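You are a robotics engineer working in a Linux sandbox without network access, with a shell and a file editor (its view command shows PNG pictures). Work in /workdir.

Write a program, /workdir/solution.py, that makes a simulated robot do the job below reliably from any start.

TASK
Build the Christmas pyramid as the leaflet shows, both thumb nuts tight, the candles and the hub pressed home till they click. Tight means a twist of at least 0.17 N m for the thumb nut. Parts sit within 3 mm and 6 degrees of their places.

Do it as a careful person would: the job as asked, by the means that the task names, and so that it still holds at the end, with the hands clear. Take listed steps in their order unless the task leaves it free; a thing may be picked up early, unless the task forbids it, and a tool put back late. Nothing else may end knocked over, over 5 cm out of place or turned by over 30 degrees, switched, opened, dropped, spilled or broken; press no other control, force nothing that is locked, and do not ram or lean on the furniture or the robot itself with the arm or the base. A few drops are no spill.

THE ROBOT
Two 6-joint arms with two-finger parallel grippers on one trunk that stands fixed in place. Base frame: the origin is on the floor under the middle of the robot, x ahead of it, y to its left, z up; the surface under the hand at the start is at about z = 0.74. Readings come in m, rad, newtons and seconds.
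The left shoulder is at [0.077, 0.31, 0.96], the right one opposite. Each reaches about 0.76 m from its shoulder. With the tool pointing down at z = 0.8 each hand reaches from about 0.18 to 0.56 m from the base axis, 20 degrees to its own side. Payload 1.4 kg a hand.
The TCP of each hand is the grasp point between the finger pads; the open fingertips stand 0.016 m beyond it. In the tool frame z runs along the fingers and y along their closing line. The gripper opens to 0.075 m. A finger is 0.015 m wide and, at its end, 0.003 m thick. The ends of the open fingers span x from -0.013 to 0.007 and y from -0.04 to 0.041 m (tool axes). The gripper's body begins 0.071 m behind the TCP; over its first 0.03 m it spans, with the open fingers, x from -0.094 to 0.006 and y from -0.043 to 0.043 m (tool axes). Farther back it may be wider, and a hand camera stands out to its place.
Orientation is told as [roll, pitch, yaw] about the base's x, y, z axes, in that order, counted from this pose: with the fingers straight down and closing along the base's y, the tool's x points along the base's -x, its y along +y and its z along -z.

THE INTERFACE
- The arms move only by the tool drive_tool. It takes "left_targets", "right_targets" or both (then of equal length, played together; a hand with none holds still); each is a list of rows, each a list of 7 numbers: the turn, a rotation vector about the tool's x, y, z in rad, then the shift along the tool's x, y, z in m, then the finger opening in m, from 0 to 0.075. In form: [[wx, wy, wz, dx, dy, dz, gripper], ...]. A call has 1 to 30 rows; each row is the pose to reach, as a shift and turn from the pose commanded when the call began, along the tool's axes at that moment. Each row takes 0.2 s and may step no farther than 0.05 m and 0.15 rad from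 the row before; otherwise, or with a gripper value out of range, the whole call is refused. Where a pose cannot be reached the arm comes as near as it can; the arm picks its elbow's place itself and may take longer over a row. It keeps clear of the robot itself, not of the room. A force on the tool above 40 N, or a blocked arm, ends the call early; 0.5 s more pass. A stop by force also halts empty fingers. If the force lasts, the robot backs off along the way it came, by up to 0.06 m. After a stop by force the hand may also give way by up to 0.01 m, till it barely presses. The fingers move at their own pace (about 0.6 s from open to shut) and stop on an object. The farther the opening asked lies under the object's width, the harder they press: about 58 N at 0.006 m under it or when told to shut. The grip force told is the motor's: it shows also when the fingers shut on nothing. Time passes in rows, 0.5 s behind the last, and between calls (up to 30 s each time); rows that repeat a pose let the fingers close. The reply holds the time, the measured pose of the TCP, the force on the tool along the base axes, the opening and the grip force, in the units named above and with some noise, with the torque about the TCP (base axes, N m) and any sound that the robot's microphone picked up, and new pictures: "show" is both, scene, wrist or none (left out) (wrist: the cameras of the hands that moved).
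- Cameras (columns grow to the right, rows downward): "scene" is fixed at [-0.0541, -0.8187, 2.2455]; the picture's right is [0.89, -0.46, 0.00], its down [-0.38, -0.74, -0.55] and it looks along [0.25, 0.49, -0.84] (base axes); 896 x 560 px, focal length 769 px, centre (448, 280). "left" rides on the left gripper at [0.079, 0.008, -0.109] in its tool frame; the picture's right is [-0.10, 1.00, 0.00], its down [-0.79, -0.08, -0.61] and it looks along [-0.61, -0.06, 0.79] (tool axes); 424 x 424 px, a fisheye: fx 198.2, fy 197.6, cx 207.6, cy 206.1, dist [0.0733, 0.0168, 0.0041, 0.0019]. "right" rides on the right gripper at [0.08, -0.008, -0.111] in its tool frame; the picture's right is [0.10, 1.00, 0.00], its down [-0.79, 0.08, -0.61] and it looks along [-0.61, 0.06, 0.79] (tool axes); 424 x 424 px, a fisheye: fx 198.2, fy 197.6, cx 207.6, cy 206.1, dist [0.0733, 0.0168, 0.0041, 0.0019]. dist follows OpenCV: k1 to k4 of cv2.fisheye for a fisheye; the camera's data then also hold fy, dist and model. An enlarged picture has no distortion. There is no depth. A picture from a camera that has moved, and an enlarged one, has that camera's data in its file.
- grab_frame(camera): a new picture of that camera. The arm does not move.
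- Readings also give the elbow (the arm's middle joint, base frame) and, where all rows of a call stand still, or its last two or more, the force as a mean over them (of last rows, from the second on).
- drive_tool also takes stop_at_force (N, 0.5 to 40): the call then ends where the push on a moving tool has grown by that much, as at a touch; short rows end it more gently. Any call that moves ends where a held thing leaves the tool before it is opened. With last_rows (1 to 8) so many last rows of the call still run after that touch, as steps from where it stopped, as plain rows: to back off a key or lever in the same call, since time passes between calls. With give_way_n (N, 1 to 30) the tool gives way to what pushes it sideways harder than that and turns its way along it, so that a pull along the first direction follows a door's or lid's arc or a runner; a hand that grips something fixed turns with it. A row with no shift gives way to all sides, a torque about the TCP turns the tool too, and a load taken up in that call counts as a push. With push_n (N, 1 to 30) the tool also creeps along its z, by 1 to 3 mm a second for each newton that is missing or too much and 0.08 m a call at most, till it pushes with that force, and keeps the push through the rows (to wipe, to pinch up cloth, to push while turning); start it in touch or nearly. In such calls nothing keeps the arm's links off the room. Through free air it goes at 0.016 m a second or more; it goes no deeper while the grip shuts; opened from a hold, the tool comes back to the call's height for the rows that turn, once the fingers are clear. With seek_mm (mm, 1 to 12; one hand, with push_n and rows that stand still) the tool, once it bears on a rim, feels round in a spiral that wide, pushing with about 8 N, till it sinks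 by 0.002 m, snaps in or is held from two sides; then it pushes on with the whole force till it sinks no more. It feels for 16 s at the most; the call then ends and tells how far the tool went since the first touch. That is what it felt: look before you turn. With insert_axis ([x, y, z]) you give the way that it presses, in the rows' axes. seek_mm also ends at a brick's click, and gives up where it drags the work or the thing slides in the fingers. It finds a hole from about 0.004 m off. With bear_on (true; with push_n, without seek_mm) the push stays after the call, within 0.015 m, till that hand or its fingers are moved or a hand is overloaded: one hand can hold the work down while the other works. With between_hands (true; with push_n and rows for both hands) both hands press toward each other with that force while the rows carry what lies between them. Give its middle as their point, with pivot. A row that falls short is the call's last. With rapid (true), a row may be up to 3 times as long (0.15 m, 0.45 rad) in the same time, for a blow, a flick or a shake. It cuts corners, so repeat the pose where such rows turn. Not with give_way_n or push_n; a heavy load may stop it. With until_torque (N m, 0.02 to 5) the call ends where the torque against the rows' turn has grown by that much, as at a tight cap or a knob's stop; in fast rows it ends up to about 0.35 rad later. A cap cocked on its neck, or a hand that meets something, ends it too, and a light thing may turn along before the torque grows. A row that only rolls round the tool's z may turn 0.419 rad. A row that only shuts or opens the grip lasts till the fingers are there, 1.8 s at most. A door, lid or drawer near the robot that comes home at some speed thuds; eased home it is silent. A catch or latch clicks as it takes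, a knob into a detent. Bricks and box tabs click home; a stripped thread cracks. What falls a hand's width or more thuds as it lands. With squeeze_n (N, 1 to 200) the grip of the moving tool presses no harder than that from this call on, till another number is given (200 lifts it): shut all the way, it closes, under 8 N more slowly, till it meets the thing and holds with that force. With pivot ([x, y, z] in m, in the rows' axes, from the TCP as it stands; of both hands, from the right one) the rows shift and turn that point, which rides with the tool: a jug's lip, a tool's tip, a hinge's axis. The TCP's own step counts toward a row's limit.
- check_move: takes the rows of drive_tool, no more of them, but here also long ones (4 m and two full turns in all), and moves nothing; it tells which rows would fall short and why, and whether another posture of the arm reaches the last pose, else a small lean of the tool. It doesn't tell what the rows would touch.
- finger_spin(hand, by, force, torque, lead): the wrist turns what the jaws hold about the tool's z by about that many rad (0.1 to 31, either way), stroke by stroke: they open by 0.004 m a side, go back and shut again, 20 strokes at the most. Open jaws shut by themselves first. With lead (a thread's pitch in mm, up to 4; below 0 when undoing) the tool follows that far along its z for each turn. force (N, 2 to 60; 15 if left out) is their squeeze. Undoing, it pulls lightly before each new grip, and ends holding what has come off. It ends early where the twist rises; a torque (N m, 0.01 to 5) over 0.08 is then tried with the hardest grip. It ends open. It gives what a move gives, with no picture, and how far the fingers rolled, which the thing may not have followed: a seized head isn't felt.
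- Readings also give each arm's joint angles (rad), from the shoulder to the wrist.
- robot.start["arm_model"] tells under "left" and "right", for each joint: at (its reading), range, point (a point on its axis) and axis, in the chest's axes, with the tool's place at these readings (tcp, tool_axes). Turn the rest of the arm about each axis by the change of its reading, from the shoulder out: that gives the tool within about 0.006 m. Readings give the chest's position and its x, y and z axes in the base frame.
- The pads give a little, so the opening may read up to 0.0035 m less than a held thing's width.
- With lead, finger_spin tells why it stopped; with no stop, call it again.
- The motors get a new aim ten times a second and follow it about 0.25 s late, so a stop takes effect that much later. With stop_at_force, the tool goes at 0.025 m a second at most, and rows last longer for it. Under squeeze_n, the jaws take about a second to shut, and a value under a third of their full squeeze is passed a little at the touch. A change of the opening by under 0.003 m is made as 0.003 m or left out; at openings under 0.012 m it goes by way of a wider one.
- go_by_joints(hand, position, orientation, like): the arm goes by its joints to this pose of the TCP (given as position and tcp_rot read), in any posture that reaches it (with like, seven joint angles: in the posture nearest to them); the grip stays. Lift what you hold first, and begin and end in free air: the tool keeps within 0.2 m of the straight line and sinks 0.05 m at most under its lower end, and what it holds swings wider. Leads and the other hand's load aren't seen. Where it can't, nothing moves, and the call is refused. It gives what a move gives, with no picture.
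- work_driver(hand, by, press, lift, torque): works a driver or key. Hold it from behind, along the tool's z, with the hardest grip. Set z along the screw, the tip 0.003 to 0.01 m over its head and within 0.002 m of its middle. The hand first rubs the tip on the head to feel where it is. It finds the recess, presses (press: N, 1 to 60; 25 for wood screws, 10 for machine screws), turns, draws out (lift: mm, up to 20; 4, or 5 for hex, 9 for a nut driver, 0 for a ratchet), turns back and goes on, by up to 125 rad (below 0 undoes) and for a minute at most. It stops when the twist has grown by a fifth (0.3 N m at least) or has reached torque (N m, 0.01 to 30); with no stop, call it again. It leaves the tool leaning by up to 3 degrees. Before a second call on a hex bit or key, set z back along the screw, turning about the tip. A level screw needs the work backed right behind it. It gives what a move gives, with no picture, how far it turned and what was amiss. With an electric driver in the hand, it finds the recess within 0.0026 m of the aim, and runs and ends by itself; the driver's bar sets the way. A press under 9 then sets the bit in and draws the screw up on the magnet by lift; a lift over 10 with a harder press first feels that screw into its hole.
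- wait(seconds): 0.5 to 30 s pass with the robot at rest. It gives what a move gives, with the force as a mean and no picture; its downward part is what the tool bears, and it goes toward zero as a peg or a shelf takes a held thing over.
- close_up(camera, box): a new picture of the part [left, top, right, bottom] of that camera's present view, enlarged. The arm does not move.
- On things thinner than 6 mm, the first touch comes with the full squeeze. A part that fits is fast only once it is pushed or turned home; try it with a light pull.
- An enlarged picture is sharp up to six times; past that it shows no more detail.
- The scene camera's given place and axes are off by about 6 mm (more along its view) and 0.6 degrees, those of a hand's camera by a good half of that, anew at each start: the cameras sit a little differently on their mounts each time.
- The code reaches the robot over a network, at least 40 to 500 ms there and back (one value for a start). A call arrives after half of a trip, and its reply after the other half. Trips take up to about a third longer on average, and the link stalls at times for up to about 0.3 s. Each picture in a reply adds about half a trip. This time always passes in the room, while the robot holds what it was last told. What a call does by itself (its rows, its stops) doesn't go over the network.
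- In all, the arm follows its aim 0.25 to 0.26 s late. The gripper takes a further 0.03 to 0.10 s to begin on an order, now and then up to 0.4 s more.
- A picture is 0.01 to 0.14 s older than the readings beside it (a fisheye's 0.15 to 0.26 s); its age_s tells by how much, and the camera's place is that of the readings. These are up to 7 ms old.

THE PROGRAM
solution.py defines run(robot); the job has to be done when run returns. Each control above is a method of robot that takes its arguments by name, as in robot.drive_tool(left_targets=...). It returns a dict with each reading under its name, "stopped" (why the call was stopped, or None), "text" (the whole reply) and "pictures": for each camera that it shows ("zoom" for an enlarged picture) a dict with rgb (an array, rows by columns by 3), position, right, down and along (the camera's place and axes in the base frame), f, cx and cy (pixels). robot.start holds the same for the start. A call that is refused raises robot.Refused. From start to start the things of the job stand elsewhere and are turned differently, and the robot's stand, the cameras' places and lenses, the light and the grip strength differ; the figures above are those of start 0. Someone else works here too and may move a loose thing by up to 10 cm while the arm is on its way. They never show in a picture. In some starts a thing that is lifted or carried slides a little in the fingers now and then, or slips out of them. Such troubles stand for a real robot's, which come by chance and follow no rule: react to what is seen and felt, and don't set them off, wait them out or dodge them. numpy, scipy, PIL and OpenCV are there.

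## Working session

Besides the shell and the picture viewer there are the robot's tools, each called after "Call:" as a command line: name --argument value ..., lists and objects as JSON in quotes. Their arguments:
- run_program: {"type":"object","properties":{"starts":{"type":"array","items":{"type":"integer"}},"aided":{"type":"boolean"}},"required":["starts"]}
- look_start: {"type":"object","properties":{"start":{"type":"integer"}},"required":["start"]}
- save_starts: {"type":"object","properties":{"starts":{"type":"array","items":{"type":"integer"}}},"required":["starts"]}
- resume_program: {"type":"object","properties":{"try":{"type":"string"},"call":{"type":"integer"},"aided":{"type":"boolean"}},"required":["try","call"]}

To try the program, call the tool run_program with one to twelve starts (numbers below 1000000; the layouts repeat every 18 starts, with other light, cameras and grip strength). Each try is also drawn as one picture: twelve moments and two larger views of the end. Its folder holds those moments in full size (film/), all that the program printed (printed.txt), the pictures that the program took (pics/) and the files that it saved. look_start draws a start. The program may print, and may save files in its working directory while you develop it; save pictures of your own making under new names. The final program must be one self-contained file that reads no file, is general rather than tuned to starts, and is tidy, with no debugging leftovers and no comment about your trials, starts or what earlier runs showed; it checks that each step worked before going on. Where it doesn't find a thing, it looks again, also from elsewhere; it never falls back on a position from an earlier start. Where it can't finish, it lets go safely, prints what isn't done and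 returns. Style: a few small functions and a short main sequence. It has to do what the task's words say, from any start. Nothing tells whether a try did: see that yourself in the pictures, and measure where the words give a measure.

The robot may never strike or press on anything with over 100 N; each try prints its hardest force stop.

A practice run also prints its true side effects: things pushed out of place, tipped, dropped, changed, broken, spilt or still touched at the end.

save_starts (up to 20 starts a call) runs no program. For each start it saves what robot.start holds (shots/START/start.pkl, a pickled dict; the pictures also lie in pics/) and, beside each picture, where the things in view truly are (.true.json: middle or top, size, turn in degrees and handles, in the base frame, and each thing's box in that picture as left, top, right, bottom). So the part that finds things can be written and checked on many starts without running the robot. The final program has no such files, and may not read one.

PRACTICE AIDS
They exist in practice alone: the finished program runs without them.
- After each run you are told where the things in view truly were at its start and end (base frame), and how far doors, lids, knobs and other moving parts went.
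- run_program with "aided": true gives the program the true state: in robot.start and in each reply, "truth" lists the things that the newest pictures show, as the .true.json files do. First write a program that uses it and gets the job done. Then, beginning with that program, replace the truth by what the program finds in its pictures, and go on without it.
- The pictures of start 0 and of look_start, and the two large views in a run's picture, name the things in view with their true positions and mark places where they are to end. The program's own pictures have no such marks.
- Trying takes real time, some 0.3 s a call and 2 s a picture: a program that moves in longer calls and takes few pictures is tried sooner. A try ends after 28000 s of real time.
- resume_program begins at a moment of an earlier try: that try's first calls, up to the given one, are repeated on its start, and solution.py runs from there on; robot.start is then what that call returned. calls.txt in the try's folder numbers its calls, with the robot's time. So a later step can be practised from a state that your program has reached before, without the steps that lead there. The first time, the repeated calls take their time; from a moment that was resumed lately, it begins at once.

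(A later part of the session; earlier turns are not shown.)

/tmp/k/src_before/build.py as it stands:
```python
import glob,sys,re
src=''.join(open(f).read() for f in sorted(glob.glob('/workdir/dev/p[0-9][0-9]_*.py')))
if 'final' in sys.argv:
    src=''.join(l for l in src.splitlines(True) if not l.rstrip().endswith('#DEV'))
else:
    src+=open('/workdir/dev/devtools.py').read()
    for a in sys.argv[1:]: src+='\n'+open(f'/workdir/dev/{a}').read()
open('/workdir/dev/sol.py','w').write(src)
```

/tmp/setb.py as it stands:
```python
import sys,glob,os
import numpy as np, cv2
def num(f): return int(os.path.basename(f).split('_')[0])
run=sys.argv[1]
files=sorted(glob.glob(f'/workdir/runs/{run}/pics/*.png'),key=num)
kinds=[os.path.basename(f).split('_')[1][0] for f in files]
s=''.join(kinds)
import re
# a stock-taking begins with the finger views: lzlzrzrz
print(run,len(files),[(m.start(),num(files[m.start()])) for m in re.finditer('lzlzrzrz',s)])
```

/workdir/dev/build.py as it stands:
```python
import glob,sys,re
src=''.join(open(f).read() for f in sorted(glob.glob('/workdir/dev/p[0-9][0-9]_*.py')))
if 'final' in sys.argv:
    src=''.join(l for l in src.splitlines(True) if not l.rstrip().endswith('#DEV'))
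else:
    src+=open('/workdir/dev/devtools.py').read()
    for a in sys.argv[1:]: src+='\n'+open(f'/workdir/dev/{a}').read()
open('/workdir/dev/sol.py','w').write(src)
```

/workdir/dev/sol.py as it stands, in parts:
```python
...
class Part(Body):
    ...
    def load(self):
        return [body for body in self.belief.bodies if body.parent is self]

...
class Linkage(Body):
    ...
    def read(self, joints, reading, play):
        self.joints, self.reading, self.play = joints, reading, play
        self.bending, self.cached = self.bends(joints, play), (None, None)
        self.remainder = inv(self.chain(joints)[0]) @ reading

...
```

```bash
cd /workdir/dev; python3 build.py final; cp sol.py final_046.py; cp sol.py ../solution.py; awk 'length>120' ../solution.py | wc -l; grep -n "dev_\|DEV\|degrees(" ../solution.py; diff final_042.py final_046.py | grep '^>' | cut -c1-130 | grep -v "^>     \["; python3 - <<'E'
import ast,re,builtins
s=open('/workdir/solution.py').read();t=ast.parse(s)
defs={n.name for n in ast.walk(t) if isinstance(n,(ast.FunctionDef,ast.ClassDef))}|{x.id for n in t.body if isinstance(n,ast.Assign) for g in n.targets for x in ast.walk(g) if isinstance(x,ast.Name)}|{(a.asname or a.name) for n in t.body if isinstance(n,(ast.Import,ast.ImportFrom)) for a in n.names}
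print('unused',[d for d in defs if len(re.findall(r'\b%s\b'%re.escape(d),s))<2 and not d.startswith('__')])
g={};exec(s,g)
stored={x.id for x in ast.walk(t) if isinstance(x,ast.Name) and not isinstance(x.ctx,ast.Load)}|{a.arg for x in ast.walk(t) if isinstance(x,ast.arguments) for a in x.args+x.kwonlyargs+[x.vararg,x.kwarg] if a}|defs|{x.name for x in ast.walk(t) if isinstance(x,ast.ExceptHandler)}
print('undefined',{x.id for x in ast.walk(t) if isinstance(x,ast.Name)}-stored-set(dir(builtins)))
E
```

```text
0
> # Mean and spread of each material's tone against the unshaded table: log brightness, log red/green, log green/blue.
>     bright = tone[tone[..., 0] > np.percentile(tone[..., 0], 85) - 0.65]
>     return np.median(bright[bright[:, 1] < np.percentile(bright[:, 1], 5) + 0.045], axis=0)
>     """Learns how the camera sits on the hand, its brightness and its colour cast."""
>     """Pinches of a nut whichever way it lies, for it is nearly a ball; the deep and square ones hold best."""
>     found = []
>     for (depth, cost), pitch, yaw in product(((6.5, 9), (4, 50)), (-35, -40, -45, -52), range(-50, 51, 10)):
>         pose = inv(part.pose) @ backed(tool_pose(part.middle, 0, *radians((pitch, yaw))), (16 - depth) * MM)
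>         found.append(Grasp('nut', pose, 0.0265, depth * MM, cost + 2 * abs(sin(2 * np.arccos(pose[2, 1])))))
>     return found if part.kind == 'nut' else []
>     for peck, stray in enumerate(STRAYS @ np.array([np.cross(across, Z), across]) * MM):
>         if part.kind == 'nut' and peck > 0 and sunk() > 1:
>             return   # once on its thread, a nut does not come up again
>             world.base.fitted &= stride(world.base.pose, world.spot.pose, 0.06, 0.6) < 1
unused []
undefined set()
```

```bash
cd /workdir/dev; sed -i 's/the deep and square ones hold best\./deep and square ones are preferred./' p09_plan.py; python3 build.py final; cp sol.py final_046.py; cp sol.py ../solution.py; awk 'length>120' ../solution.py | wc -l; md5sum ../solution.py; mkdir -p old46; cp p*.py old46/
```

```text
0
365d8db09545d0517374fe2bdaced3dd  ../solution.py
```

Call:
run_program --starts '[192,193,194,195,196,197,198,199,200,201,202,203]'

```text
start 192: the program ran to its end; ended at 2130 s after 1153 calls; force stops 0; side effects: none; picture: runs/046_start192/film.png
truly, at the start (base frame, m): pyramid base middle [0.449, -0.071, 0.802], turned 16.0 degrees; turntable middle [0.519, 0.295, 0.807], turned 89.0 degrees; column middle [0.547, 0.1, 0.789], turned -90.0 degrees; column middle [0.613, 0.1, 0.789], turned -90.0 degrees; cross bar middle [0.416, 0.26, 0.761], turned -89.0 degrees; vane middle [0.4, -0.222, 0.762], turned -15.0 degrees; vane middle [0.411, -0.35, 0.762], turned -93.0 degrees; vane middle [0.483, -0.251, 0.762], turned -93.0 degrees; vane middle [0.479, -0.353, 0.762], turned -93.0 degrees; vane middle [0.551, -0.254, 0.762], turned -93.0 degrees; vane middle [0.547, -0.356, 0.762], turned -93.0 degrees; thumb nut middle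 [0.635, -0.21, 0.768], turned -175.0 degrees; battery candle middle [0.475, 0.2, 0.776], turned -90.0 degrees; thumb nut middle [0.64, -0.27, 0.768], turned 71.0 degrees; battery candle middle [0.475, 0.12, 0.776], turned -90.0 degrees; vane hub middle [0.623, -0.4, 0.781], turned -118.0 degrees
truly, at the end (base frame, m): pyramid base middle [0.409, -0.038, 0.802], turned -108.0 degrees; turntable middle [0.408, -0.038, 0.825], turned -134.0 degrees; column middle [0.428, 0.022, 0.799], turned -128.0 degrees; column middle [0.391, -0.097, 0.799], turned -111.0 degrees; cross bar middle [0.408, -0.037, 0.847], turned 73.0 degrees; vane middle [0.365, 0.004, 0.903], turned 136.0 degrees; vane middle [0.452, -0.08, 0.903], turned -44.0 degrees; vane middle [0.423, 0.021, 0.903], turned 76.0 degrees; vane middle [0.394, -0.097, 0.903], turned -104.0 degrees; vane middle [0.467, -0.021, 0.903], turned 16.0 degrees; vane middle [0.35, -0.055, 0.903], turned -164.0 degrees; thumb nut middle [0.39, -0.097, 0.864], turned 0.0 degrees; battery candle middle [0.468, -0.057, 0.791], turned -112.0 degrees; thumb nut middle [0.428, 0.021, 0.864], turned -125.0 degrees; battery candle middle [0.35, -0.019, 0.791], turned -152.0 degrees; vane hub middle [0.408, -0.038, 0.905], turned -164.0 degrees
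Setback: the left hand was stopped: stopped in row 6 (left hand): the held thing left the tool; the commanded pose is now the measured one.
Setback: the bar is not in the fingers.
Setback: the left hand was stopped: stopped in row 7 (left hand): the held thing left the tool; the commanded pose is now the measured one.
The pyramid is built.

start 193: the program ran to its end; ended at 1355 s after 886 calls; force stops 0; side effects: none; picture: runs/046_start193/film.png
truly, at the start (base frame, m): pyramid base middle [0.436, -0.073, 0.802], turned -82.0 degrees; turntable middle [0.463, 0.201, 0.813], turned -89.0 degrees; column middle [0.427, 0.095, 0.789], turned -89.0 degrees; column middle [0.493, 0.096, 0.789], turned -89.0 degrees; cross bar middle [0.315, 0.253, 0.761], turned -178.0 degrees; vane middle [0.232, -0.234, 0.751], turned -100.0 degrees; vane middle [0.269, -0.35, 0.754], turned -4.0 degrees; vane middle [0.367, -0.27, 0.762], turned -90.0 degrees; vane middle [0.367, -0.372, 0.762], turned -90.0 degrees; vane middle [0.435, -0.27, 0.762], turned -90.0 degrees; vane middle [0.435, -0.372, 0.762], turned -90.0 degrees; thumb nut middle [0.488, -0.153, 0.752], turned -1.0 degrees; battery candle middle [0.353, 0.194, 0.776], turned -89.0 degrees; thumb nut middle [0.508, -0.307, 0.768], turned -90.0 degrees; battery candle middle [0.354, 0.114, 0.776], turned -89.0 degrees; vane hub middle [0.519, -0.417, 0.781], turned 70.0 degrees
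truly, at the end (base frame, m): pyramid base middle [0.331, -0.056, 0.802], turned -110.0 degrees; turntable middle [0.331, -0.056, 0.825], turned 64.0 degrees; column middle [0.352, 0.002, 0.799], turned -122.0 degrees; column middle [0.309, -0.115, 0.799], turned -150.0 degrees; cross bar middle [0.33, -0.055, 0.847], turned 70.0 degrees; vane middle [0.391, -0.053, 0.903], turned 4.0 degrees; vane middle [0.27, -0.06, 0.903], turned -176.0 degrees; vane middle [0.364, -0.107, 0.903], turned -56.0 degrees; vane middle [0.297, -0.006, 0.903], turned 124.0 degrees; vane middle [0.304, -0.111, 0.903], turned -116.0 degrees; thumb nut middle [0.31, -0.114, 0.864], turned -39.0 degrees; battery candle middle [0.389, -0.077, 0.791], turned -130.0 degrees; battery candle middle [0.272, -0.035, 0.791], turned -152.0 degrees; vane hub middle [0.331, -0.056, 0.905], turned 4.0 degrees; parts board middle [0.405, -0.32, 0.748], turned -90.0 degrees; parts board middle [0.383, 0.154, 0.748], turned -89.0 degrees
The pyramid is built.

start 194: the program ran to its end; ended at 1519 s after 898 calls; force stops 0; side effects: none; picture: runs/046_start194/film.png
truly, at the start (base frame, m): pyramid base middle [0.491, 0.032, 0.802], turned -10.0 degrees; turntable middle [0.61, 0.392, 0.807], turned -119.0 degrees; column middle [0.547, 0.2, 0.789], turned -90.0 degrees; column middle [0.613, 0.2, 0.789], turned -90.0 degrees; cross bar middle [0.392, 0.244, 0.761], turned -122.0 degrees; vane middle [0.398, -0.148, 0.762], turned -97.0 degrees; vane middle [0.386, -0.25, 0.762], turned -97.0 degrees; vane middle [0.465, -0.156, 0.762], turned -97.0 degrees; vane middle [0.453, -0.257, 0.762], turned -97.0 degrees; vane middle [0.533, -0.164, 0.762], turned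 -97.0 degrees; vane middle [0.521, -0.265, 0.762], turned -97.0 degrees; thumb nut middle [0.685, -0.155, 0.752], turned -7.0 degrees; battery candle middle [0.475, 0.3, 0.776], turned -90.0 degrees; thumb nut middle [0.596, -0.172, 0.768], turned -163.0 degrees; battery candle middle [0.475, 0.22, 0.776], turned -90.0 degrees; vane hub middle [0.642, -0.32, 0.775], turned 6.0 degrees
truly, at the end (base frame, m): pyramid base middle [0.406, -0.006, 0.802], turned -104.0 degrees; turntable middle [0.406, -0.006, 0.825], turned 16.0 degrees; column middle [0.422, 0.054, 0.799], turned -112.0 degrees; column middle [0.391, -0.066, 0.799], turned -116.0 degrees; cross bar middle [0.405, -0.005, 0.847], turned 76.0 degrees; vane middle [0.365, 0.038, 0.903], turned 133.0 degrees; vane middle [0.448, -0.05, 0.903], turned -47.0 degrees; vane middle [0.465, 0.008, 0.903], turned 13.0 degrees; vane middle [0.389, -0.064, 0.903], turned -106.0 degrees; vane middle [0.423, 0.052, 0.903], turned 73.0 degrees; vane middle [0.347, -0.02, 0.903], turned -167.0 degrees; thumb nut middle [0.421, 0.054, 0.864], turned 60.0 degrees; battery candle middle [0.466, -0.021, 0.791], turned -137.0 degrees; thumb nut middle [0.391, -0.066, 0.864], turned -17.0 degrees; battery candle middle [0.346, 0.009, 0.791], turned 52.0 degrees; vane hub middle [0.406, -0.006, 0.905], turned -47.0 degrees
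The pyramid is built.

start 195: the program ran to its end; ended at 1824 s after 917 calls; force stops 0; side effects: none; picture: runs/046_start195/film.png
truly, at the start (base frame, m): pyramid base middle [0.501, 0.07, 0.802], turned -21.0 degrees; turntable middle [0.535, 0.355, 0.813], turned -90.0 degrees; column middle [0.497, 0.25, 0.789], turned -90.0 degrees; column middle [0.563, 0.25, 0.789], turned -90.0 degrees; cross bar middle [0.334, 0.354, 0.761], turned -84.0 degrees; vane middle [0.337, -0.074, 0.762], turned -123.0 degrees; vane middle [0.349, -0.222, 0.762], turned -90.0 degrees; vane middle [0.417, -0.12, 0.762], turned -90.0 degrees; vane middle [0.417, -0.222, 0.762], turned -90.0 degrees; vane middle [0.485, -0.12, 0.762], turned -90.0 degrees; vane middle [0.485, -0.222, 0.762], turned -90.0 degrees; thumb nut middle [0.589, -0.289, 0.753], turned -32.0 degrees; battery candle middle [0.425, 0.35, 0.776], turned -90.0 degrees; thumb nut middle [0.637, -0.148, 0.752], turned 14.0 degrees; battery candle middle [0.425, 0.27, 0.776], turned -90.0 degrees; vane hub middle [0.555, -0.228, 0.781], turned -90.0 degrees
truly, at the end (base frame, m): pyramid base middle [0.349, 0.06, 0.802], turned -107.0 degrees; turntable middle [0.348, 0.06, 0.825], turned 107.0 degrees; column middle [0.367, 0.119, 0.799], turned 170.0 degrees; column middle [0.33, 0.001, 0.799], turned -134.0 degrees; cross bar middle [0.348, 0.06, 0.847], turned 73.0 degrees; vane middle [0.401, 0.03, 0.903], turned -29.0 degrees; vane middle [0.4, 0.091, 0.903], turned 31.0 degrees; vane middle [0.295, 0.089, 0.903], turned 151.0 degrees; vane middle [0.35, -0.001, 0.903], turned -89.0 degrees; vane middle [0.347, 0.12, 0.903], turned 91.0 degrees; vane middle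 [0.297, 0.028, 0.903], turned -149.0 degrees; thumb nut middle [0.367, 0.119, 0.864], turned -126.0 degrees; battery candle middle [0.408, 0.041, 0.791], turned -56.0 degrees; thumb nut middle [0.33, 0.001, 0.864], turned -178.0 degrees; battery candle middle [0.29, 0.078, 0.791], turned 131.0 degrees; vane hub middle [0.348, 0.06, 0.905], turned -149.0 degrees
The pyramid is built.

start 196: the program ran to its end; ended at 1518 s after 871 calls; force stops 0; side effects: none; picture: runs/046_start196/film.png
truly, at the start (base frame, m): pyramid base middle [0.49, 0.089, 0.802], turned -177.0 degrees; turntable middle [0.585, 0.405, 0.813], turned -90.0 degrees; column middle [0.547, 0.3, 0.789], turned -90.0 degrees; column middle [0.613, 0.3, 0.789], turned -90.0 degrees; cross bar middle [0.4, 0.424, 0.761], turned -67.0 degrees; vane middle [0.381, -0.099, 0.762], turned -87.0 degrees; vane middle [0.386, -0.201, 0.762], turned -87.0 degrees; vane middle [0.449, -0.096, 0.762], turned -87.0 degrees; vane middle [0.454, -0.198, 0.762], turned -87.0 degrees; vane middle [0.516, -0.092, 0.762], turned -87.0 degrees; vane middle [0.522, -0.194, 0.762], turned -87.0 degrees; thumb nut middle [0.679, -0.063, 0.753], turned 72.0 degrees; battery candle middle [0.475, 0.4, 0.776], turned -90.0 degrees; thumb nut middle [0.612, -0.128, 0.768], turned 74.0 degrees; battery candle middle [0.475, 0.32, 0.776], turned -90.0 degrees; vane hub middle [0.627, -0.226, 0.781], turned -140.0 degrees
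truly, at the end (base frame, m): pyramid base middle [0.394, 0.052, 0.802], turned -107.0 degrees; turntable middle [0.393, 0.052, 0.825], turned -52.0 degrees; column middle [0.411, 0.112, 0.799], turned -139.0 degrees; column middle [0.376, -0.007, 0.799], turned -141.0 degrees; cross bar middle [0.393, 0.053, 0.847], turned 73.0 degrees; vane middle [0.43, 0.004, 0.903], turned -52.0 degrees; vane middle [0.356, 0.1, 0.903], turned 128.0 degrees; vane middle [0.453, 0.06, 0.903], turned 8.0 degrees; vane middle [0.333, 0.044, 0.903], turned -172.0 degrees; vane middle [0.416, 0.108, 0.903], turned 68.0 degrees; vane middle [0.37, -0.004, 0.903], turned -112.0 degrees; thumb nut middle [0.412, 0.112, 0.864], turned 162.0 degrees; battery candle middle [0.453, 0.034, 0.791], turned -160.0 degrees; thumb nut middle [0.376, -0.007, 0.864], turned -114.0 degrees; battery candle middle [0.334, 0.07, 0.791], turned 83.0 degrees; vane hub middle [0.393, 0.052, 0.905], turned 8.0 degrees
The pyramid is built.

start 197: the program ran to its end; ended at 1454 s after 904 calls; force stops 0; side effects: none; picture: runs/046_start197/film.png
truly, at the start (base frame, m): pyramid base middle [0.454, 0.009, 0.802], turned 112.0 degrees; turntable middle [0.509, 0.395, 0.807], turned 73.0 degrees; column middle [0.467, 0.201, 0.789], turned -89.0 degrees; column middle [0.533, 0.202, 0.789], turned -89.0 degrees; cross bar middle [0.321, 0.259, 0.761], turned -89.0 degrees; vane middle [0.302, -0.186, 0.762], turned -90.0 degrees; vane middle [0.303, -0.288, 0.762], turned -90.0 degrees; vane middle [0.37, -0.186, 0.762], turned -90.0 degrees; vane middle [0.371, -0.288, 0.762], turned -90.0 degrees; vane middle [0.438, -0.185, 0.762], turned -90.0 degrees; vane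 middle [0.439, -0.287, 0.762], turned -90.0 degrees; thumb nut middle [0.585, -0.103, 0.753], turned 133.0 degrees; battery candle middle [0.394, 0.3, 0.776], turned -89.0 degrees; thumb nut middle [0.498, -0.179, 0.768], turned 165.0 degrees; battery candle middle [0.395, 0.22, 0.776], turned -89.0 degrees; vane hub middle [0.564, -0.311, 0.776], turned -11.0 degrees
truly, at the end (base frame, m): pyramid base middle [0.377, -0.001, 0.802], turned 70.0 degrees; turntable middle [0.377, -0.001, 0.825], turned 145.0 degrees; column middle [0.398, 0.057, 0.799], turned -129.0 degrees; column middle [0.355, -0.059, 0.799], turned -164.0 degrees; cross bar middle [0.376, 0.0, 0.847], turned -110.0 degrees; vane middle [0.397, 0.056, 0.903], turned 70.0 degrees; vane middle [0.317, -0.011, 0.903], turned -170.0 degrees; vane middle [0.436, 0.01, 0.903], turned 10.0 degrees; vane middle [0.356, -0.058, 0.903], turned -110.0 degrees; vane middle [0.338, 0.046, 0.903], turned 130.0 degrees; vane middle [0.416, -0.047, 0.903], turned -50.0 degrees; thumb nut middle [0.398, 0.058, 0.864], turned -99.0 degrees; battery candle middle [0.435, -0.022, 0.791], turned -141.0 degrees; thumb nut middle [0.356, -0.059, 0.864], turned -66.0 degrees; battery candle middle [0.319, 0.02, 0.791], turned 103.0 degrees; vane hub middle [0.377, -0.001, 0.905], turned -110.0 degrees
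The pyramid is built.

start 198: the program ran to its end; ended at 1651 s after 920 calls; force stops 0; side effects: none; picture: runs/046_start198/film.png
truly, at the start (base frame, m): pyramid base middle [0.41, 0.026, 0.802], turned -72.0 degrees; turntable middle [0.487, 0.307, 0.813], turned -88.0 degrees; column middle [0.452, 0.201, 0.789], turned -88.0 degrees; column middle [0.518, 0.203, 0.789], turned -88.0 degrees; cross bar middle [0.34, 0.38, 0.757], turned 150.0 degrees; vane middle [0.312, -0.223, 0.762], turned -84.0 degrees; vane middle [0.323, -0.325, 0.762], turned -84.0 degrees; vane middle [0.38, -0.216, 0.762], turned -84.0 degrees; vane middle [0.39, -0.318, 0.762], turned -84.0 degrees; vane middle [0.474, -0.17, 0.762], turned -99.0 degrees; vane middle [0.458, -0.311, 0.762], turned -84.0 degrees; thumb nut middle [0.54, -0.233, 0.768], turned -49.0 degrees; battery candle middle [0.378, 0.299, 0.776], turned -88.0 degrees; thumb nut middle [0.62, -0.136, 0.752], turned 39.0 degrees; battery candle middle [0.38, 0.219, 0.776], turned -88.0 degrees; vane hub middle [0.528, -0.309, 0.781], turned -84.0 degrees
truly, at the end (base frame, m): pyramid base middle [0.352, -0.008, 0.802], turned -107.0 degrees; turntable middle [0.352, -0.008, 0.825], turned 24.0 degrees; column middle [0.37, 0.051, 0.799], turned -111.0 degrees; column middle [0.335, -0.068, 0.799], turned -112.0 degrees; cross bar middle [0.353, -0.008, 0.847], turned 73.0 degrees; vane middle [0.357, 0.052, 0.903], turned 85.0 degrees; vane middle [0.347, -0.068, 0.903], turned -95.0 degrees; vane middle [0.303, 0.026, 0.903], turned 145.0 degrees; vane middle [0.402, -0.042, 0.903], turned -35.0 degrees; vane middle [0.407, 0.018, 0.903], turned 25.0 degrees; vane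 middle [0.298, -0.034, 0.903], turned -155.0 degrees; battery candle middle [0.411, -0.026, 0.791], turned -126.0 degrees; thumb nut middle [0.334, -0.067, 0.864], turned -175.0 degrees; battery candle middle [0.293, 0.01, 0.791], turned -158.0 degrees; vane hub middle [0.352, -0.008, 0.905], turned 145.0 degrees; parts board middle [0.409, 0.26, 0.748], turned -88.0 degrees
The pyramid is built.

start 199: the program ran to its end; ended at 1692 s after 917 calls; force stops 0; side effects: none; picture: runs/046_start199/film.png
truly, at the start (base frame, m): pyramid base middle [0.529, 0.034, 0.802], turned -25.0 degrees; turntable middle [0.55, 0.396, 0.806], turned -36.0 degrees; column middle [0.513, 0.199, 0.789], turned -91.0 degrees; column middle [0.579, 0.198, 0.789], turned -91.0 degrees; cross bar middle [0.355, 0.276, 0.761], turned -68.0 degrees; vane middle [0.349, -0.17, 0.762], turned -90.0 degrees; vane middle [0.607, -0.17, 0.75], turned 81.0 degrees; vane middle [0.417, -0.17, 0.762], turned -90.0 degrees; vane middle [0.417, -0.272, 0.762], turned -90.0 degrees; vane middle [0.476, -0.133, 0.762], turned -76.0 degrees; vane middle [0.485, -0.272, 0.762], turned -90.0 degrees; thumb nut middle [0.353, -0.261, 0.768], turned -106.0 degrees; battery candle middle [0.443, 0.301, 0.776], turned -91.0 degrees; thumb nut middle [0.547, -0.172, 0.768], turned -2.0 degrees; battery candle middle [0.441, 0.221, 0.776], turned -91.0 degrees; vane hub middle [0.583, -0.309, 0.781], turned -121.0 degrees
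truly, at the end (base frame, m): pyramid base middle [0.355, 0.012, 0.802], turned -111.0 degrees; turntable middle [0.355, 0.012, 0.825], turned 145.0 degrees; column middle [0.333, -0.046, 0.799], turned -121.0 degrees; cross bar middle [0.355, 0.012, 0.847], turned -111.0 degrees; vane middle [0.306, 0.047, 0.903], turned 144.0 degrees; vane middle [0.3, -0.013, 0.903], turned -156.0 degrees; vane middle [0.405, -0.023, 0.903], turned -36.0 degrees; vane middle [0.35, -0.048, 0.903], turned -96.0 degrees; battery candle middle [0.413, -0.01, 0.791], turned -133.0 degrees; thumb nut middle [0.333, -0.046, 0.864], turned 153.0 degrees; battery candle middle [0.298, 0.034, 0.791], turned 119.0 degrees; vane hub middle [0.355, 0.012, 0.905], turned -156.0 degrees; parts board middle [0.472, 0.26, 0.748], turned -91.0 degrees; parts board middle [0.455, -0.22, 0.748], turned -90.0 degrees
The pyramid is built.

start 200: the program ran to its end; ended at 1380 s after 913 calls; force stops 0; side effects: none; picture: runs/046_start200/film.png
truly, at the start (base frame, m): pyramid base middle [0.442, 0.043, 0.802], turned 10.0 degrees; turntable middle [0.467, 0.394, 0.807], turned 151.0 degrees; column middle [0.497, 0.2, 0.789], turned -90.0 degrees; column middle [0.563, 0.2, 0.789], turned -90.0 degrees; cross bar middle [0.331, 0.296, 0.761], turned 73.0 degrees; vane middle [0.318, -0.081, 0.751], turned -167.0 degrees; vane middle [0.349, -0.272, 0.762], turned -90.0 degrees; vane middle [0.417, -0.17, 0.762], turned -90.0 degrees; vane middle [0.417, -0.272, 0.762], turned -90.0 degrees; vane middle [0.485, -0.17, 0.762], turned -90.0 degrees; vane middle [0.485, -0.272, 0.762], turned -90.0 degrees; thumb nut middle [0.584, -0.035, 0.753], turned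 -2.0 degrees; battery candle middle [0.425, 0.3, 0.776], turned -90.0 degrees; thumb nut middle [0.591, -0.209, 0.768], turned -73.0 degrees; battery candle middle [0.425, 0.22, 0.776], turned -90.0 degrees; vane hub middle [0.613, -0.308, 0.775], turned 115.0 degrees
truly, at the end (base frame, m): pyramid base middle [0.352, 0.037, 0.802], turned 71.0 degrees; turntable middle [0.352, 0.037, 0.825], turned -88.0 degrees; column middle [0.372, 0.095, 0.799], turned -114.0 degrees; column middle [0.331, -0.022, 0.799], turned -163.0 degrees; cross bar middle [0.351, 0.037, 0.847], turned -109.0 degrees; vane middle [0.404, 0.007, 0.903], turned -30.0 degrees; vane middle [0.404, 0.067, 0.903], turned 30.0 degrees; vane middle [0.299, 0.067, 0.903], turned 150.0 degrees; vane middle [0.352, -0.023, 0.903], turned -90.0 degrees; vane middle [0.352, 0.098, 0.903], turned 90.0 degrees; vane middle [0.299, 0.007, 0.903], turned -150.0 degrees; thumb nut middle [0.332, -0.022, 0.864], turned 159.0 degrees; battery candle middle [0.411, 0.017, 0.791], turned -32.0 degrees; thumb nut middle [0.372, 0.096, 0.864], turned 110.0 degrees; battery candle middle [0.293, 0.057, 0.791], turned 124.0 degrees; vane hub middle [0.352, 0.037, 0.905], turned 150.0 degrees
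The pyramid is built.

start 201: the program ran to its end; ended at 1733 s after 939 calls; force stops 0; side effects: none; picture: runs/046_start201/film.png
truly, at the start (base frame, m): pyramid base middle [0.418, 0.012, 0.802], turned -91.0 degrees; turntable middle [0.535, 0.305, 0.813], turned -90.0 degrees; column middle [0.497, 0.2, 0.789], turned -90.0 degrees; column middle [0.563, 0.2, 0.789], turned -90.0 degrees; cross bar middle [0.331, 0.363, 0.761], turned -76.0 degrees; vane middle [0.338, -0.137, 0.762], turned -112.0 degrees; vane middle [0.334, -0.273, 0.762], turned -96.0 degrees; vane middle [0.412, -0.178, 0.762], turned -96.0 degrees; vane middle [0.402, -0.28, 0.762], turned -96.0 degrees; vane middle [0.48, -0.185, 0.762], turned -96.0 degrees; vane middle [0.47, -0.287, 0.762], turned -96.0 degrees; thumb nut middle [0.541, -0.148, 0.768], turned -141.0 degrees; battery candle middle [0.425, 0.3, 0.776], turned -90.0 degrees; thumb nut middle [0.586, -0.209, 0.768], turned -104.0 degrees; battery candle middle [0.425, 0.22, 0.776], turned -90.0 degrees; vane hub middle [0.573, -0.314, 0.781], turned -110.0 degrees
truly, at the end (base frame, m): pyramid base middle [0.351, 0.032, 0.802], turned -107.0 degrees; turntable middle [0.351, 0.032, 0.825], turned 113.0 degrees; column middle [0.369, 0.091, 0.799], turned -113.0 degrees; column middle [0.333, -0.028, 0.799], turned -118.0 degrees; cross bar middle [0.351, 0.033, 0.847], turned -107.0 degrees; vane middle [0.303, 0.069, 0.903], turned 142.0 degrees; vane middle [0.399, -0.005, 0.903], turned -38.0 degrees; vane middle [0.359, 0.091, 0.903], turned 82.0 degrees; vane middle [0.343, -0.028, 0.903], turned -98.0 degrees; vane middle [0.407, 0.054, 0.903], turned 22.0 degrees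; vane middle [0.295, 0.009, 0.903], turned -158.0 degrees; thumb nut middle [0.369, 0.091, 0.864], turned 37.0 degrees; battery candle middle [0.41, 0.013, 0.791], turned -148.0 degrees; thumb nut middle [0.332, -0.027, 0.864], turned 71.0 degrees; battery candle middle [0.292, 0.05, 0.791], turned 135.0 degrees; vane hub middle [0.351, 0.032, 0.905], turned -158.0 degrees
Setback: the nut is not where it was.
The pyramid is built.

start 202: the program ran to its end; ended at 1333 s after 900 calls; force stops 0; side effects: none; picture: runs/046_start202/film.png
truly, at the start (base frame, m): pyramid base middle [0.51, 0.023, 0.802], turned 84.0 degrees; turntable middle [0.495, 0.391, 0.807], turned -122.0 degrees; column middle [0.502, 0.198, 0.789], turned -86.0 degrees; column middle [0.568, 0.202, 0.789], turned -86.0 degrees; cross bar middle [0.335, 0.379, 0.745], turned 5.0 degrees; vane middle [0.332, -0.137, 0.762], turned -22.0 degrees; vane middle [0.35, -0.264, 0.762], turned -88.0 degrees; vane middle [0.415, -0.16, 0.762], turned -88.0 degrees; vane middle [0.418, -0.262, 0.762], turned -88.0 degrees; vane middle [0.483, -0.158, 0.762], turned -88.0 degrees; vane middle [0.485, -0.26, 0.762], turned -88.0 degrees; thumb nut middle [0.577, -0.169, 0.768], turned -175.0 degrees; battery candle middle [0.424, 0.293, 0.776], turned -86.0 degrees; thumb nut middle [0.534, -0.18, 0.768], turned 26.0 degrees; battery candle middle [0.429, 0.213, 0.776], turned -86.0 degrees; vane hub middle [0.582, -0.264, 0.781], turned -23.0 degrees
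truly, at the end (base frame, m): pyramid base middle [0.35, 0.043, 0.802], turned 74.0 degrees; turntable middle [0.35, 0.043, 0.825], turned -103.0 degrees; column middle [0.367, 0.103, 0.799], turned -113.0 degrees; column middle [0.334, -0.017, 0.799], turned -114.0 degrees; cross bar middle [0.35, 0.044, 0.847], turned -106.0 degrees; vane middle [0.394, 0.002, 0.903], turned -43.0 degrees; vane middle [0.306, 0.084, 0.903], turned 137.0 degrees; vane middle [0.408, 0.06, 0.903], turned 17.0 degrees; vane middle [0.292, 0.025, 0.903], turned -163.0 degrees; vane middle [0.364, 0.102, 0.903], turned 77.0 degrees; vane middle [0.336, -0.016, 0.903], turned -104.0 degrees; thumb nut middle [0.367, 0.103, 0.864], turned 0.0 degrees; battery candle middle [0.41, 0.026, 0.791], turned -29.0 degrees; thumb nut middle [0.334, -0.017, 0.864], turned -175.0 degrees; battery candle middle [0.291, 0.06, 0.791], turned -137.0 degrees; vane hub middle [0.35, 0.043, 0.905], turned -163.0 degrees
The pyramid is built.

start 203: the program ran to its end; ended at 1416 s after 939 calls; force stops 0; side effects: none; picture: runs/046_start203/film.png
truly, at the start (base frame, m): pyramid base middle [0.458, 0.014, 0.802], turned 159.0 degrees; turntable middle [0.531, 0.308, 0.813], turned -83.0 degrees; column middle [0.506, 0.199, 0.789], turned -83.0 degrees; column middle [0.571, 0.207, 0.789], turned -83.0 degrees; cross bar middle [0.333, 0.246, 0.761], turned 65.0 degrees; vane middle [0.356, -0.187, 0.762], turned -97.0 degrees; vane middle [0.344, -0.289, 0.762], turned -97.0 degrees; vane middle [0.423, -0.195, 0.762], turned -97.0 degrees; vane middle [0.411, -0.297, 0.762], turned -97.0 degrees; vane middle [0.491, -0.203, 0.762], turned -97.0 degrees;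 vane middle [0.479, -0.304, 0.762], turned -97.0 degrees; thumb nut middle [0.588, -0.216, 0.768], turned 27.0 degrees; battery candle middle [0.423, 0.29, 0.776], turned -83.0 degrees; thumb nut middle [0.533, -0.251, 0.768], turned -77.0 degrees; battery candle middle [0.432, 0.211, 0.776], turned -83.0 degrees; vane hub middle [0.604, -0.326, 0.775], turned 32.0 degrees
truly, at the end (base frame, m): pyramid base middle [0.36, -0.009, 0.802], turned 71.0 degrees; turntable middle [0.36, -0.009, 0.825], turned 25.0 degrees; column middle [0.38, 0.049, 0.799], turned -118.0 degrees; column middle [0.34, -0.067, 0.799], turned -116.0 degrees; cross bar middle [0.36, -0.008, 0.847], turned -108.0 degrees; vane middle [0.381, 0.048, 0.903], turned 69.0 degrees; vane middle [0.3, -0.018, 0.903], turned -171.0 degrees; vane middle [0.398, -0.056, 0.903], turned -51.0 degrees; vane middle [0.322, 0.038, 0.903], turned 129.0 degrees; vane middle [0.419, 0.0, 0.903], turned 9.0 degrees; vane middle [0.338, -0.066, 0.903], turned -111.0 degrees; thumb nut middle [0.38, 0.05, 0.864], turned -153.0 degrees; battery candle middle [0.419, -0.029, 0.791], turned -141.0 degrees; thumb nut middle [0.34, -0.068, 0.864], turned 110.0 degrees; battery candle middle [0.301, 0.011, 0.791], turned -154.0 degrees; vane hub middle [0.36, -0.009, 0.905], turned -51.0 degrees
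Setback: the nut is not seen where it should be.
The pyramid is built.
```

```bash
cd /workdir; md5sum solution.py; python3 /tmp/endviews.py /tmp/end46.png 046_start193,0.331,-0.056 046_start198,0.352,-0.008 046_start199,0.355,0.012; for s in 192 201 203; do python3 /tmp/setb.py 046_start$s; done; cat /tmp/endviews.py; cat /tmp/sheet.py
```

```text
365d8db09545d0517374fe2bdaced3dd  solution.py
046_start192 418 [(3, 8), (98, 249), (144, 331), (191, 418), (374, 1154)]
046_start201 316 [(3, 9), (103, 259), (272, 939)]
046_start203 310 [(3, 8), (104, 257), (266, 931)]
import sys,glob,json,os,re
import numpy as np, cv2
# for each run: of the last 36 pictures, the zooms that show the pyramid's middle most centrally
def num(f): return int(os.path.basename(f).split('_')[0])
rows=[]
for spec in sys.argv[2:]:
    run,x,y=spec.split(',');p=np.array([float(x),float(y),0.86])
    files=sorted(glob.glob(f'/workdir/runs/{run}/pics/*.png'),key=num)[-36:]
    c=[]
    for f in files:
        j=json.load(open(f[:-3]+'json'))
        if 'zoom' not in f: continue
        d=p-np.array(j['position']);z=d@j['along']
        if z<=0: continue
        im=cv2.imread(f);u=j['cx']+j['f']*(d@j['right'])/z;v=j['cy']+j['f']*(d@j['down'])/z
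        c.append((np.hypot(u-im.shape[1]/2,v-im.shape[0]/2)/im.shape[0],f,j['position'][1]>float(y)))
    c.sort()
    pick=[k for k in c if k[2]][:2]+[k for k in c if not k[2]][:2]
    ims=[cv2.resize(cv2.imread(k[1]),(400,400),interpolation=cv2.INTER_AREA) for k in pick]
    ims+= [ims[0]*0]*(4-len(ims))
    r=np.hstack(ims);cv2.putText(r,run,(5,20),0,0.6,(0,0,255),2);rows.append(r)
cv2.imwrite(sys.argv[1],np.vstack(rows))
import sys,glob,os
import numpy as np, cv2
# sheet.py OUT run from to [size] [cols]
def num(f): return int(os.path.basename(f).split('_')[0])
out,run,a,b=sys.argv[1:5];S=int(sys.argv[5]) if len(sys.argv)>5 else 300;C=int(sys.argv[6]) if len(sys.argv)>6 else 5
files=[f for f in sorted(glob.glob(f'/workdir/runs/{run}/pics/*.png'),key=num) if int(a)<=num(f)<=int(b)]
ims=[]
for f in files:
    im=cv2.resize(cv2.imread(f),(S,S),interpolation=cv2.INTER_AREA);cv2.putText(im,os.path.basename(f)[:-4],(4,16),0,0.5,(0,0,255),1);ims.append(im)
ims+=[ims[0]*0]*(-len(ims)%C)
cv2.imwrite(out,np.vstack([np.hstack(ims[i:i+C]) for i in range(0,len(ims),C)]))
```

View /tmp/end46.png

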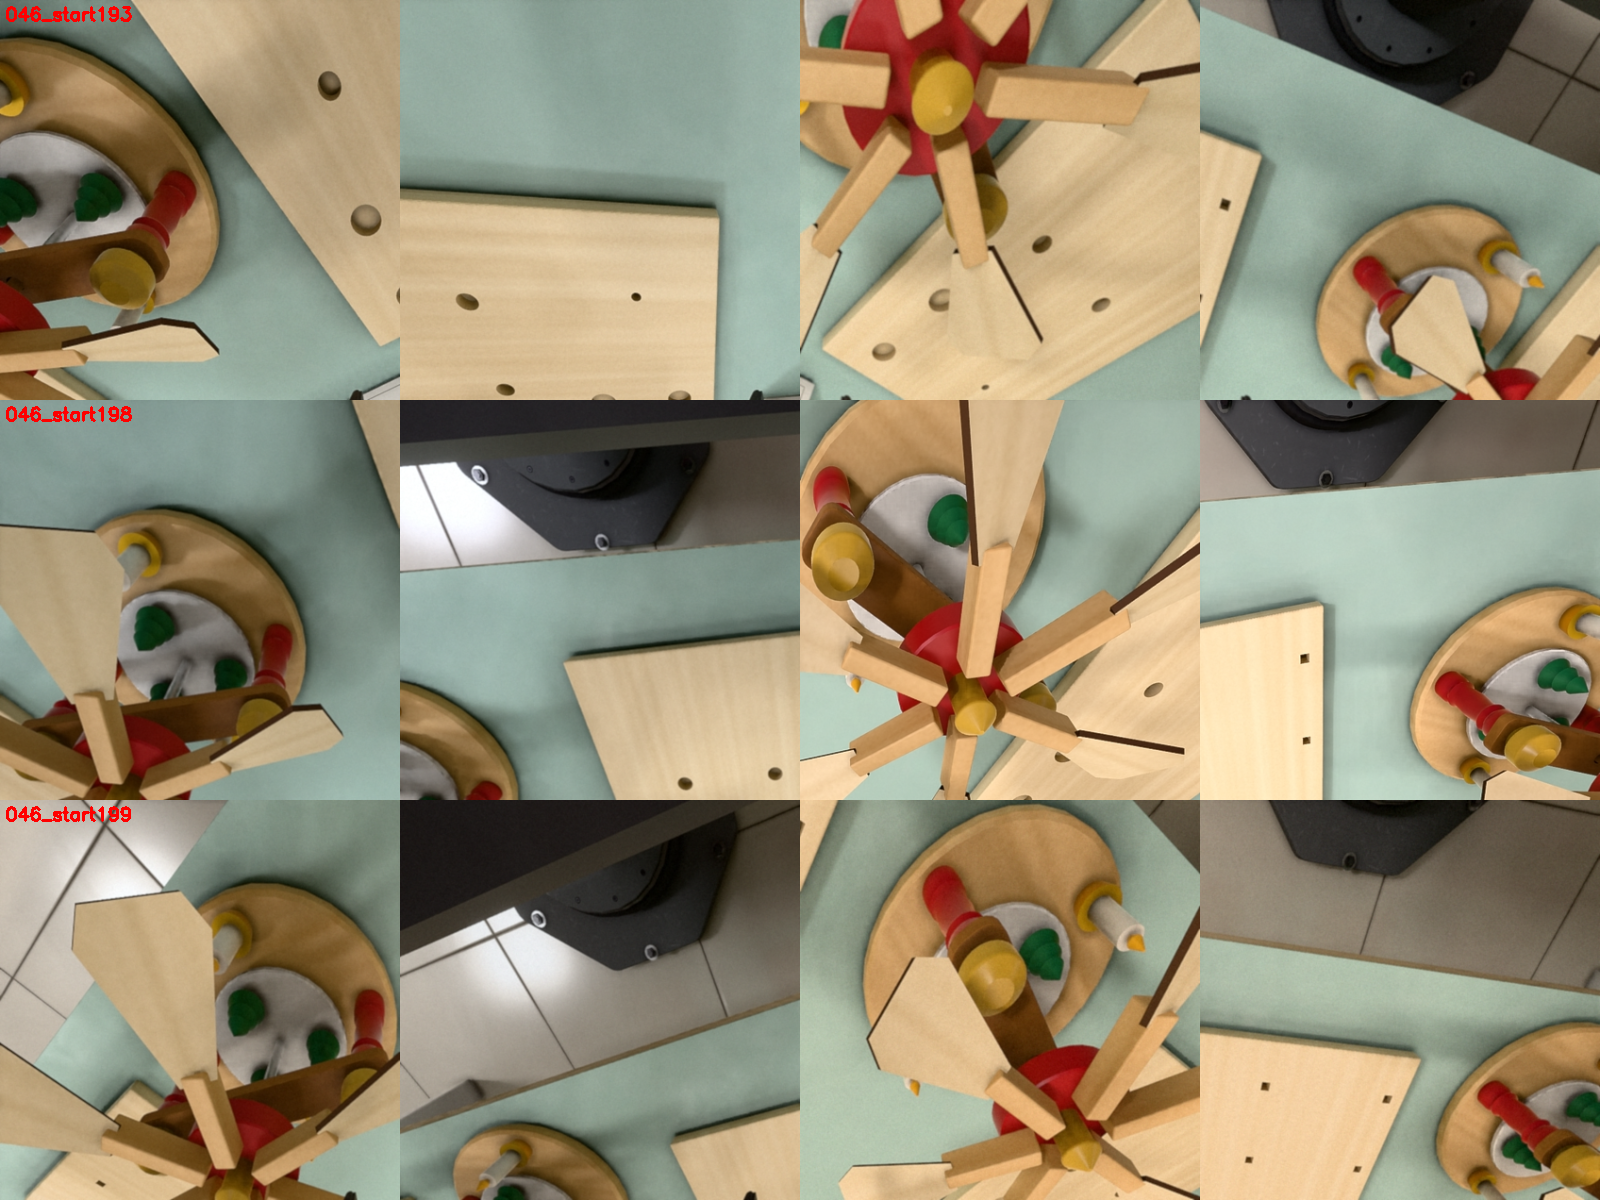

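```bash
cd /workdir; python3 - <<'E'
import glob,os,json,cv2,numpy as np
num=lambda f:int(os.path.basename(f).split('_')[0])
fs=[f for f in sorted(glob.glob('runs/046_start199/pics/*.png'),key=num)[-44:] if 'zoom' not in f]
p=np.array([.355,.012,.905]);c=[]
for f in fs:
    j=json.load(open(f[:-3]+'json'));d=p-j['position'];c.append((-d@j['along']/np.linalg.norm(d),f))
c.sort();print(c[:3])
cv2.imwrite('/tmp/e199.png',np.hstack([cv2.resize(cv2.imread(f),(640,640),interpolation=cv2.INTER_CUBIC) for _,f in c[:2]]))
E
python3 /tmp/sheet.py /tmp/s192a.png 046_start192 222 248 260 6; python3 /tmp/sheet.py /tmp/s192b.png 046_start192 300 330 260 6;  python3 /tmp/sheet.py /tmp/s192c.png 046_start192 385 417 260 6; python3 /tmp/sheet.py /tmp/s201.png 046_start201 245 258 260 6; python3 /tmp/sheet.py /tmp/s203.png 046_start203 243 256 260 6; python3 - <<'E'
import cv2,numpy as np
cv2.imwrite('/tmp/s192.png',np.vstack([cv2.imread(f'/tmp/s192{k}.png') for k in 'abc']));cv2.imwrite('/tmp/s20x.png',np.vstack([cv2.imread(f'/tmp/s{k}.png') for k in (201,203)]))
E
grep -i "heard\|thud\|crack" runs/046*/printed.txt runs/046*/calls.txt | head; sed -n '228,249p' runs/046_start192/calls.txt | cut -c1-160
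```

```text
[(np.float64(-0.9389176487829366), 'runs/046_start199/pics/949_left.png'), (np.float64(-0.9199505766860909), 'runs/046_start199/pics/979_right.png'), (np.float64(-0.909962246945502), 'runs/046_start199/pics/953_left.png')]
228 397.6 s grab_frame
229 398.3 s close_up
230 401.4 s drive_tool
231 401.9 s grab_frame
232 402.5 s close_up
233 403.1 s close_up
234 407.5 s drive_tool
235 407.9 s grab_frame
236 408.5 s close_up
237 409.1 s close_up
238 413.6 s drive_tool
239 414.1 s grab_frame
240 414.7 s close_up
241 415.3 s close_up
242 420.1 s drive_tool
243 420.6 s grab_frame
244 421.2 s close_up
245 421.9 s close_up
246 425.9 s drive_tool
247 426.3 s grab_frame
248 426.9 s close_up
249 427.5 s close_up
```

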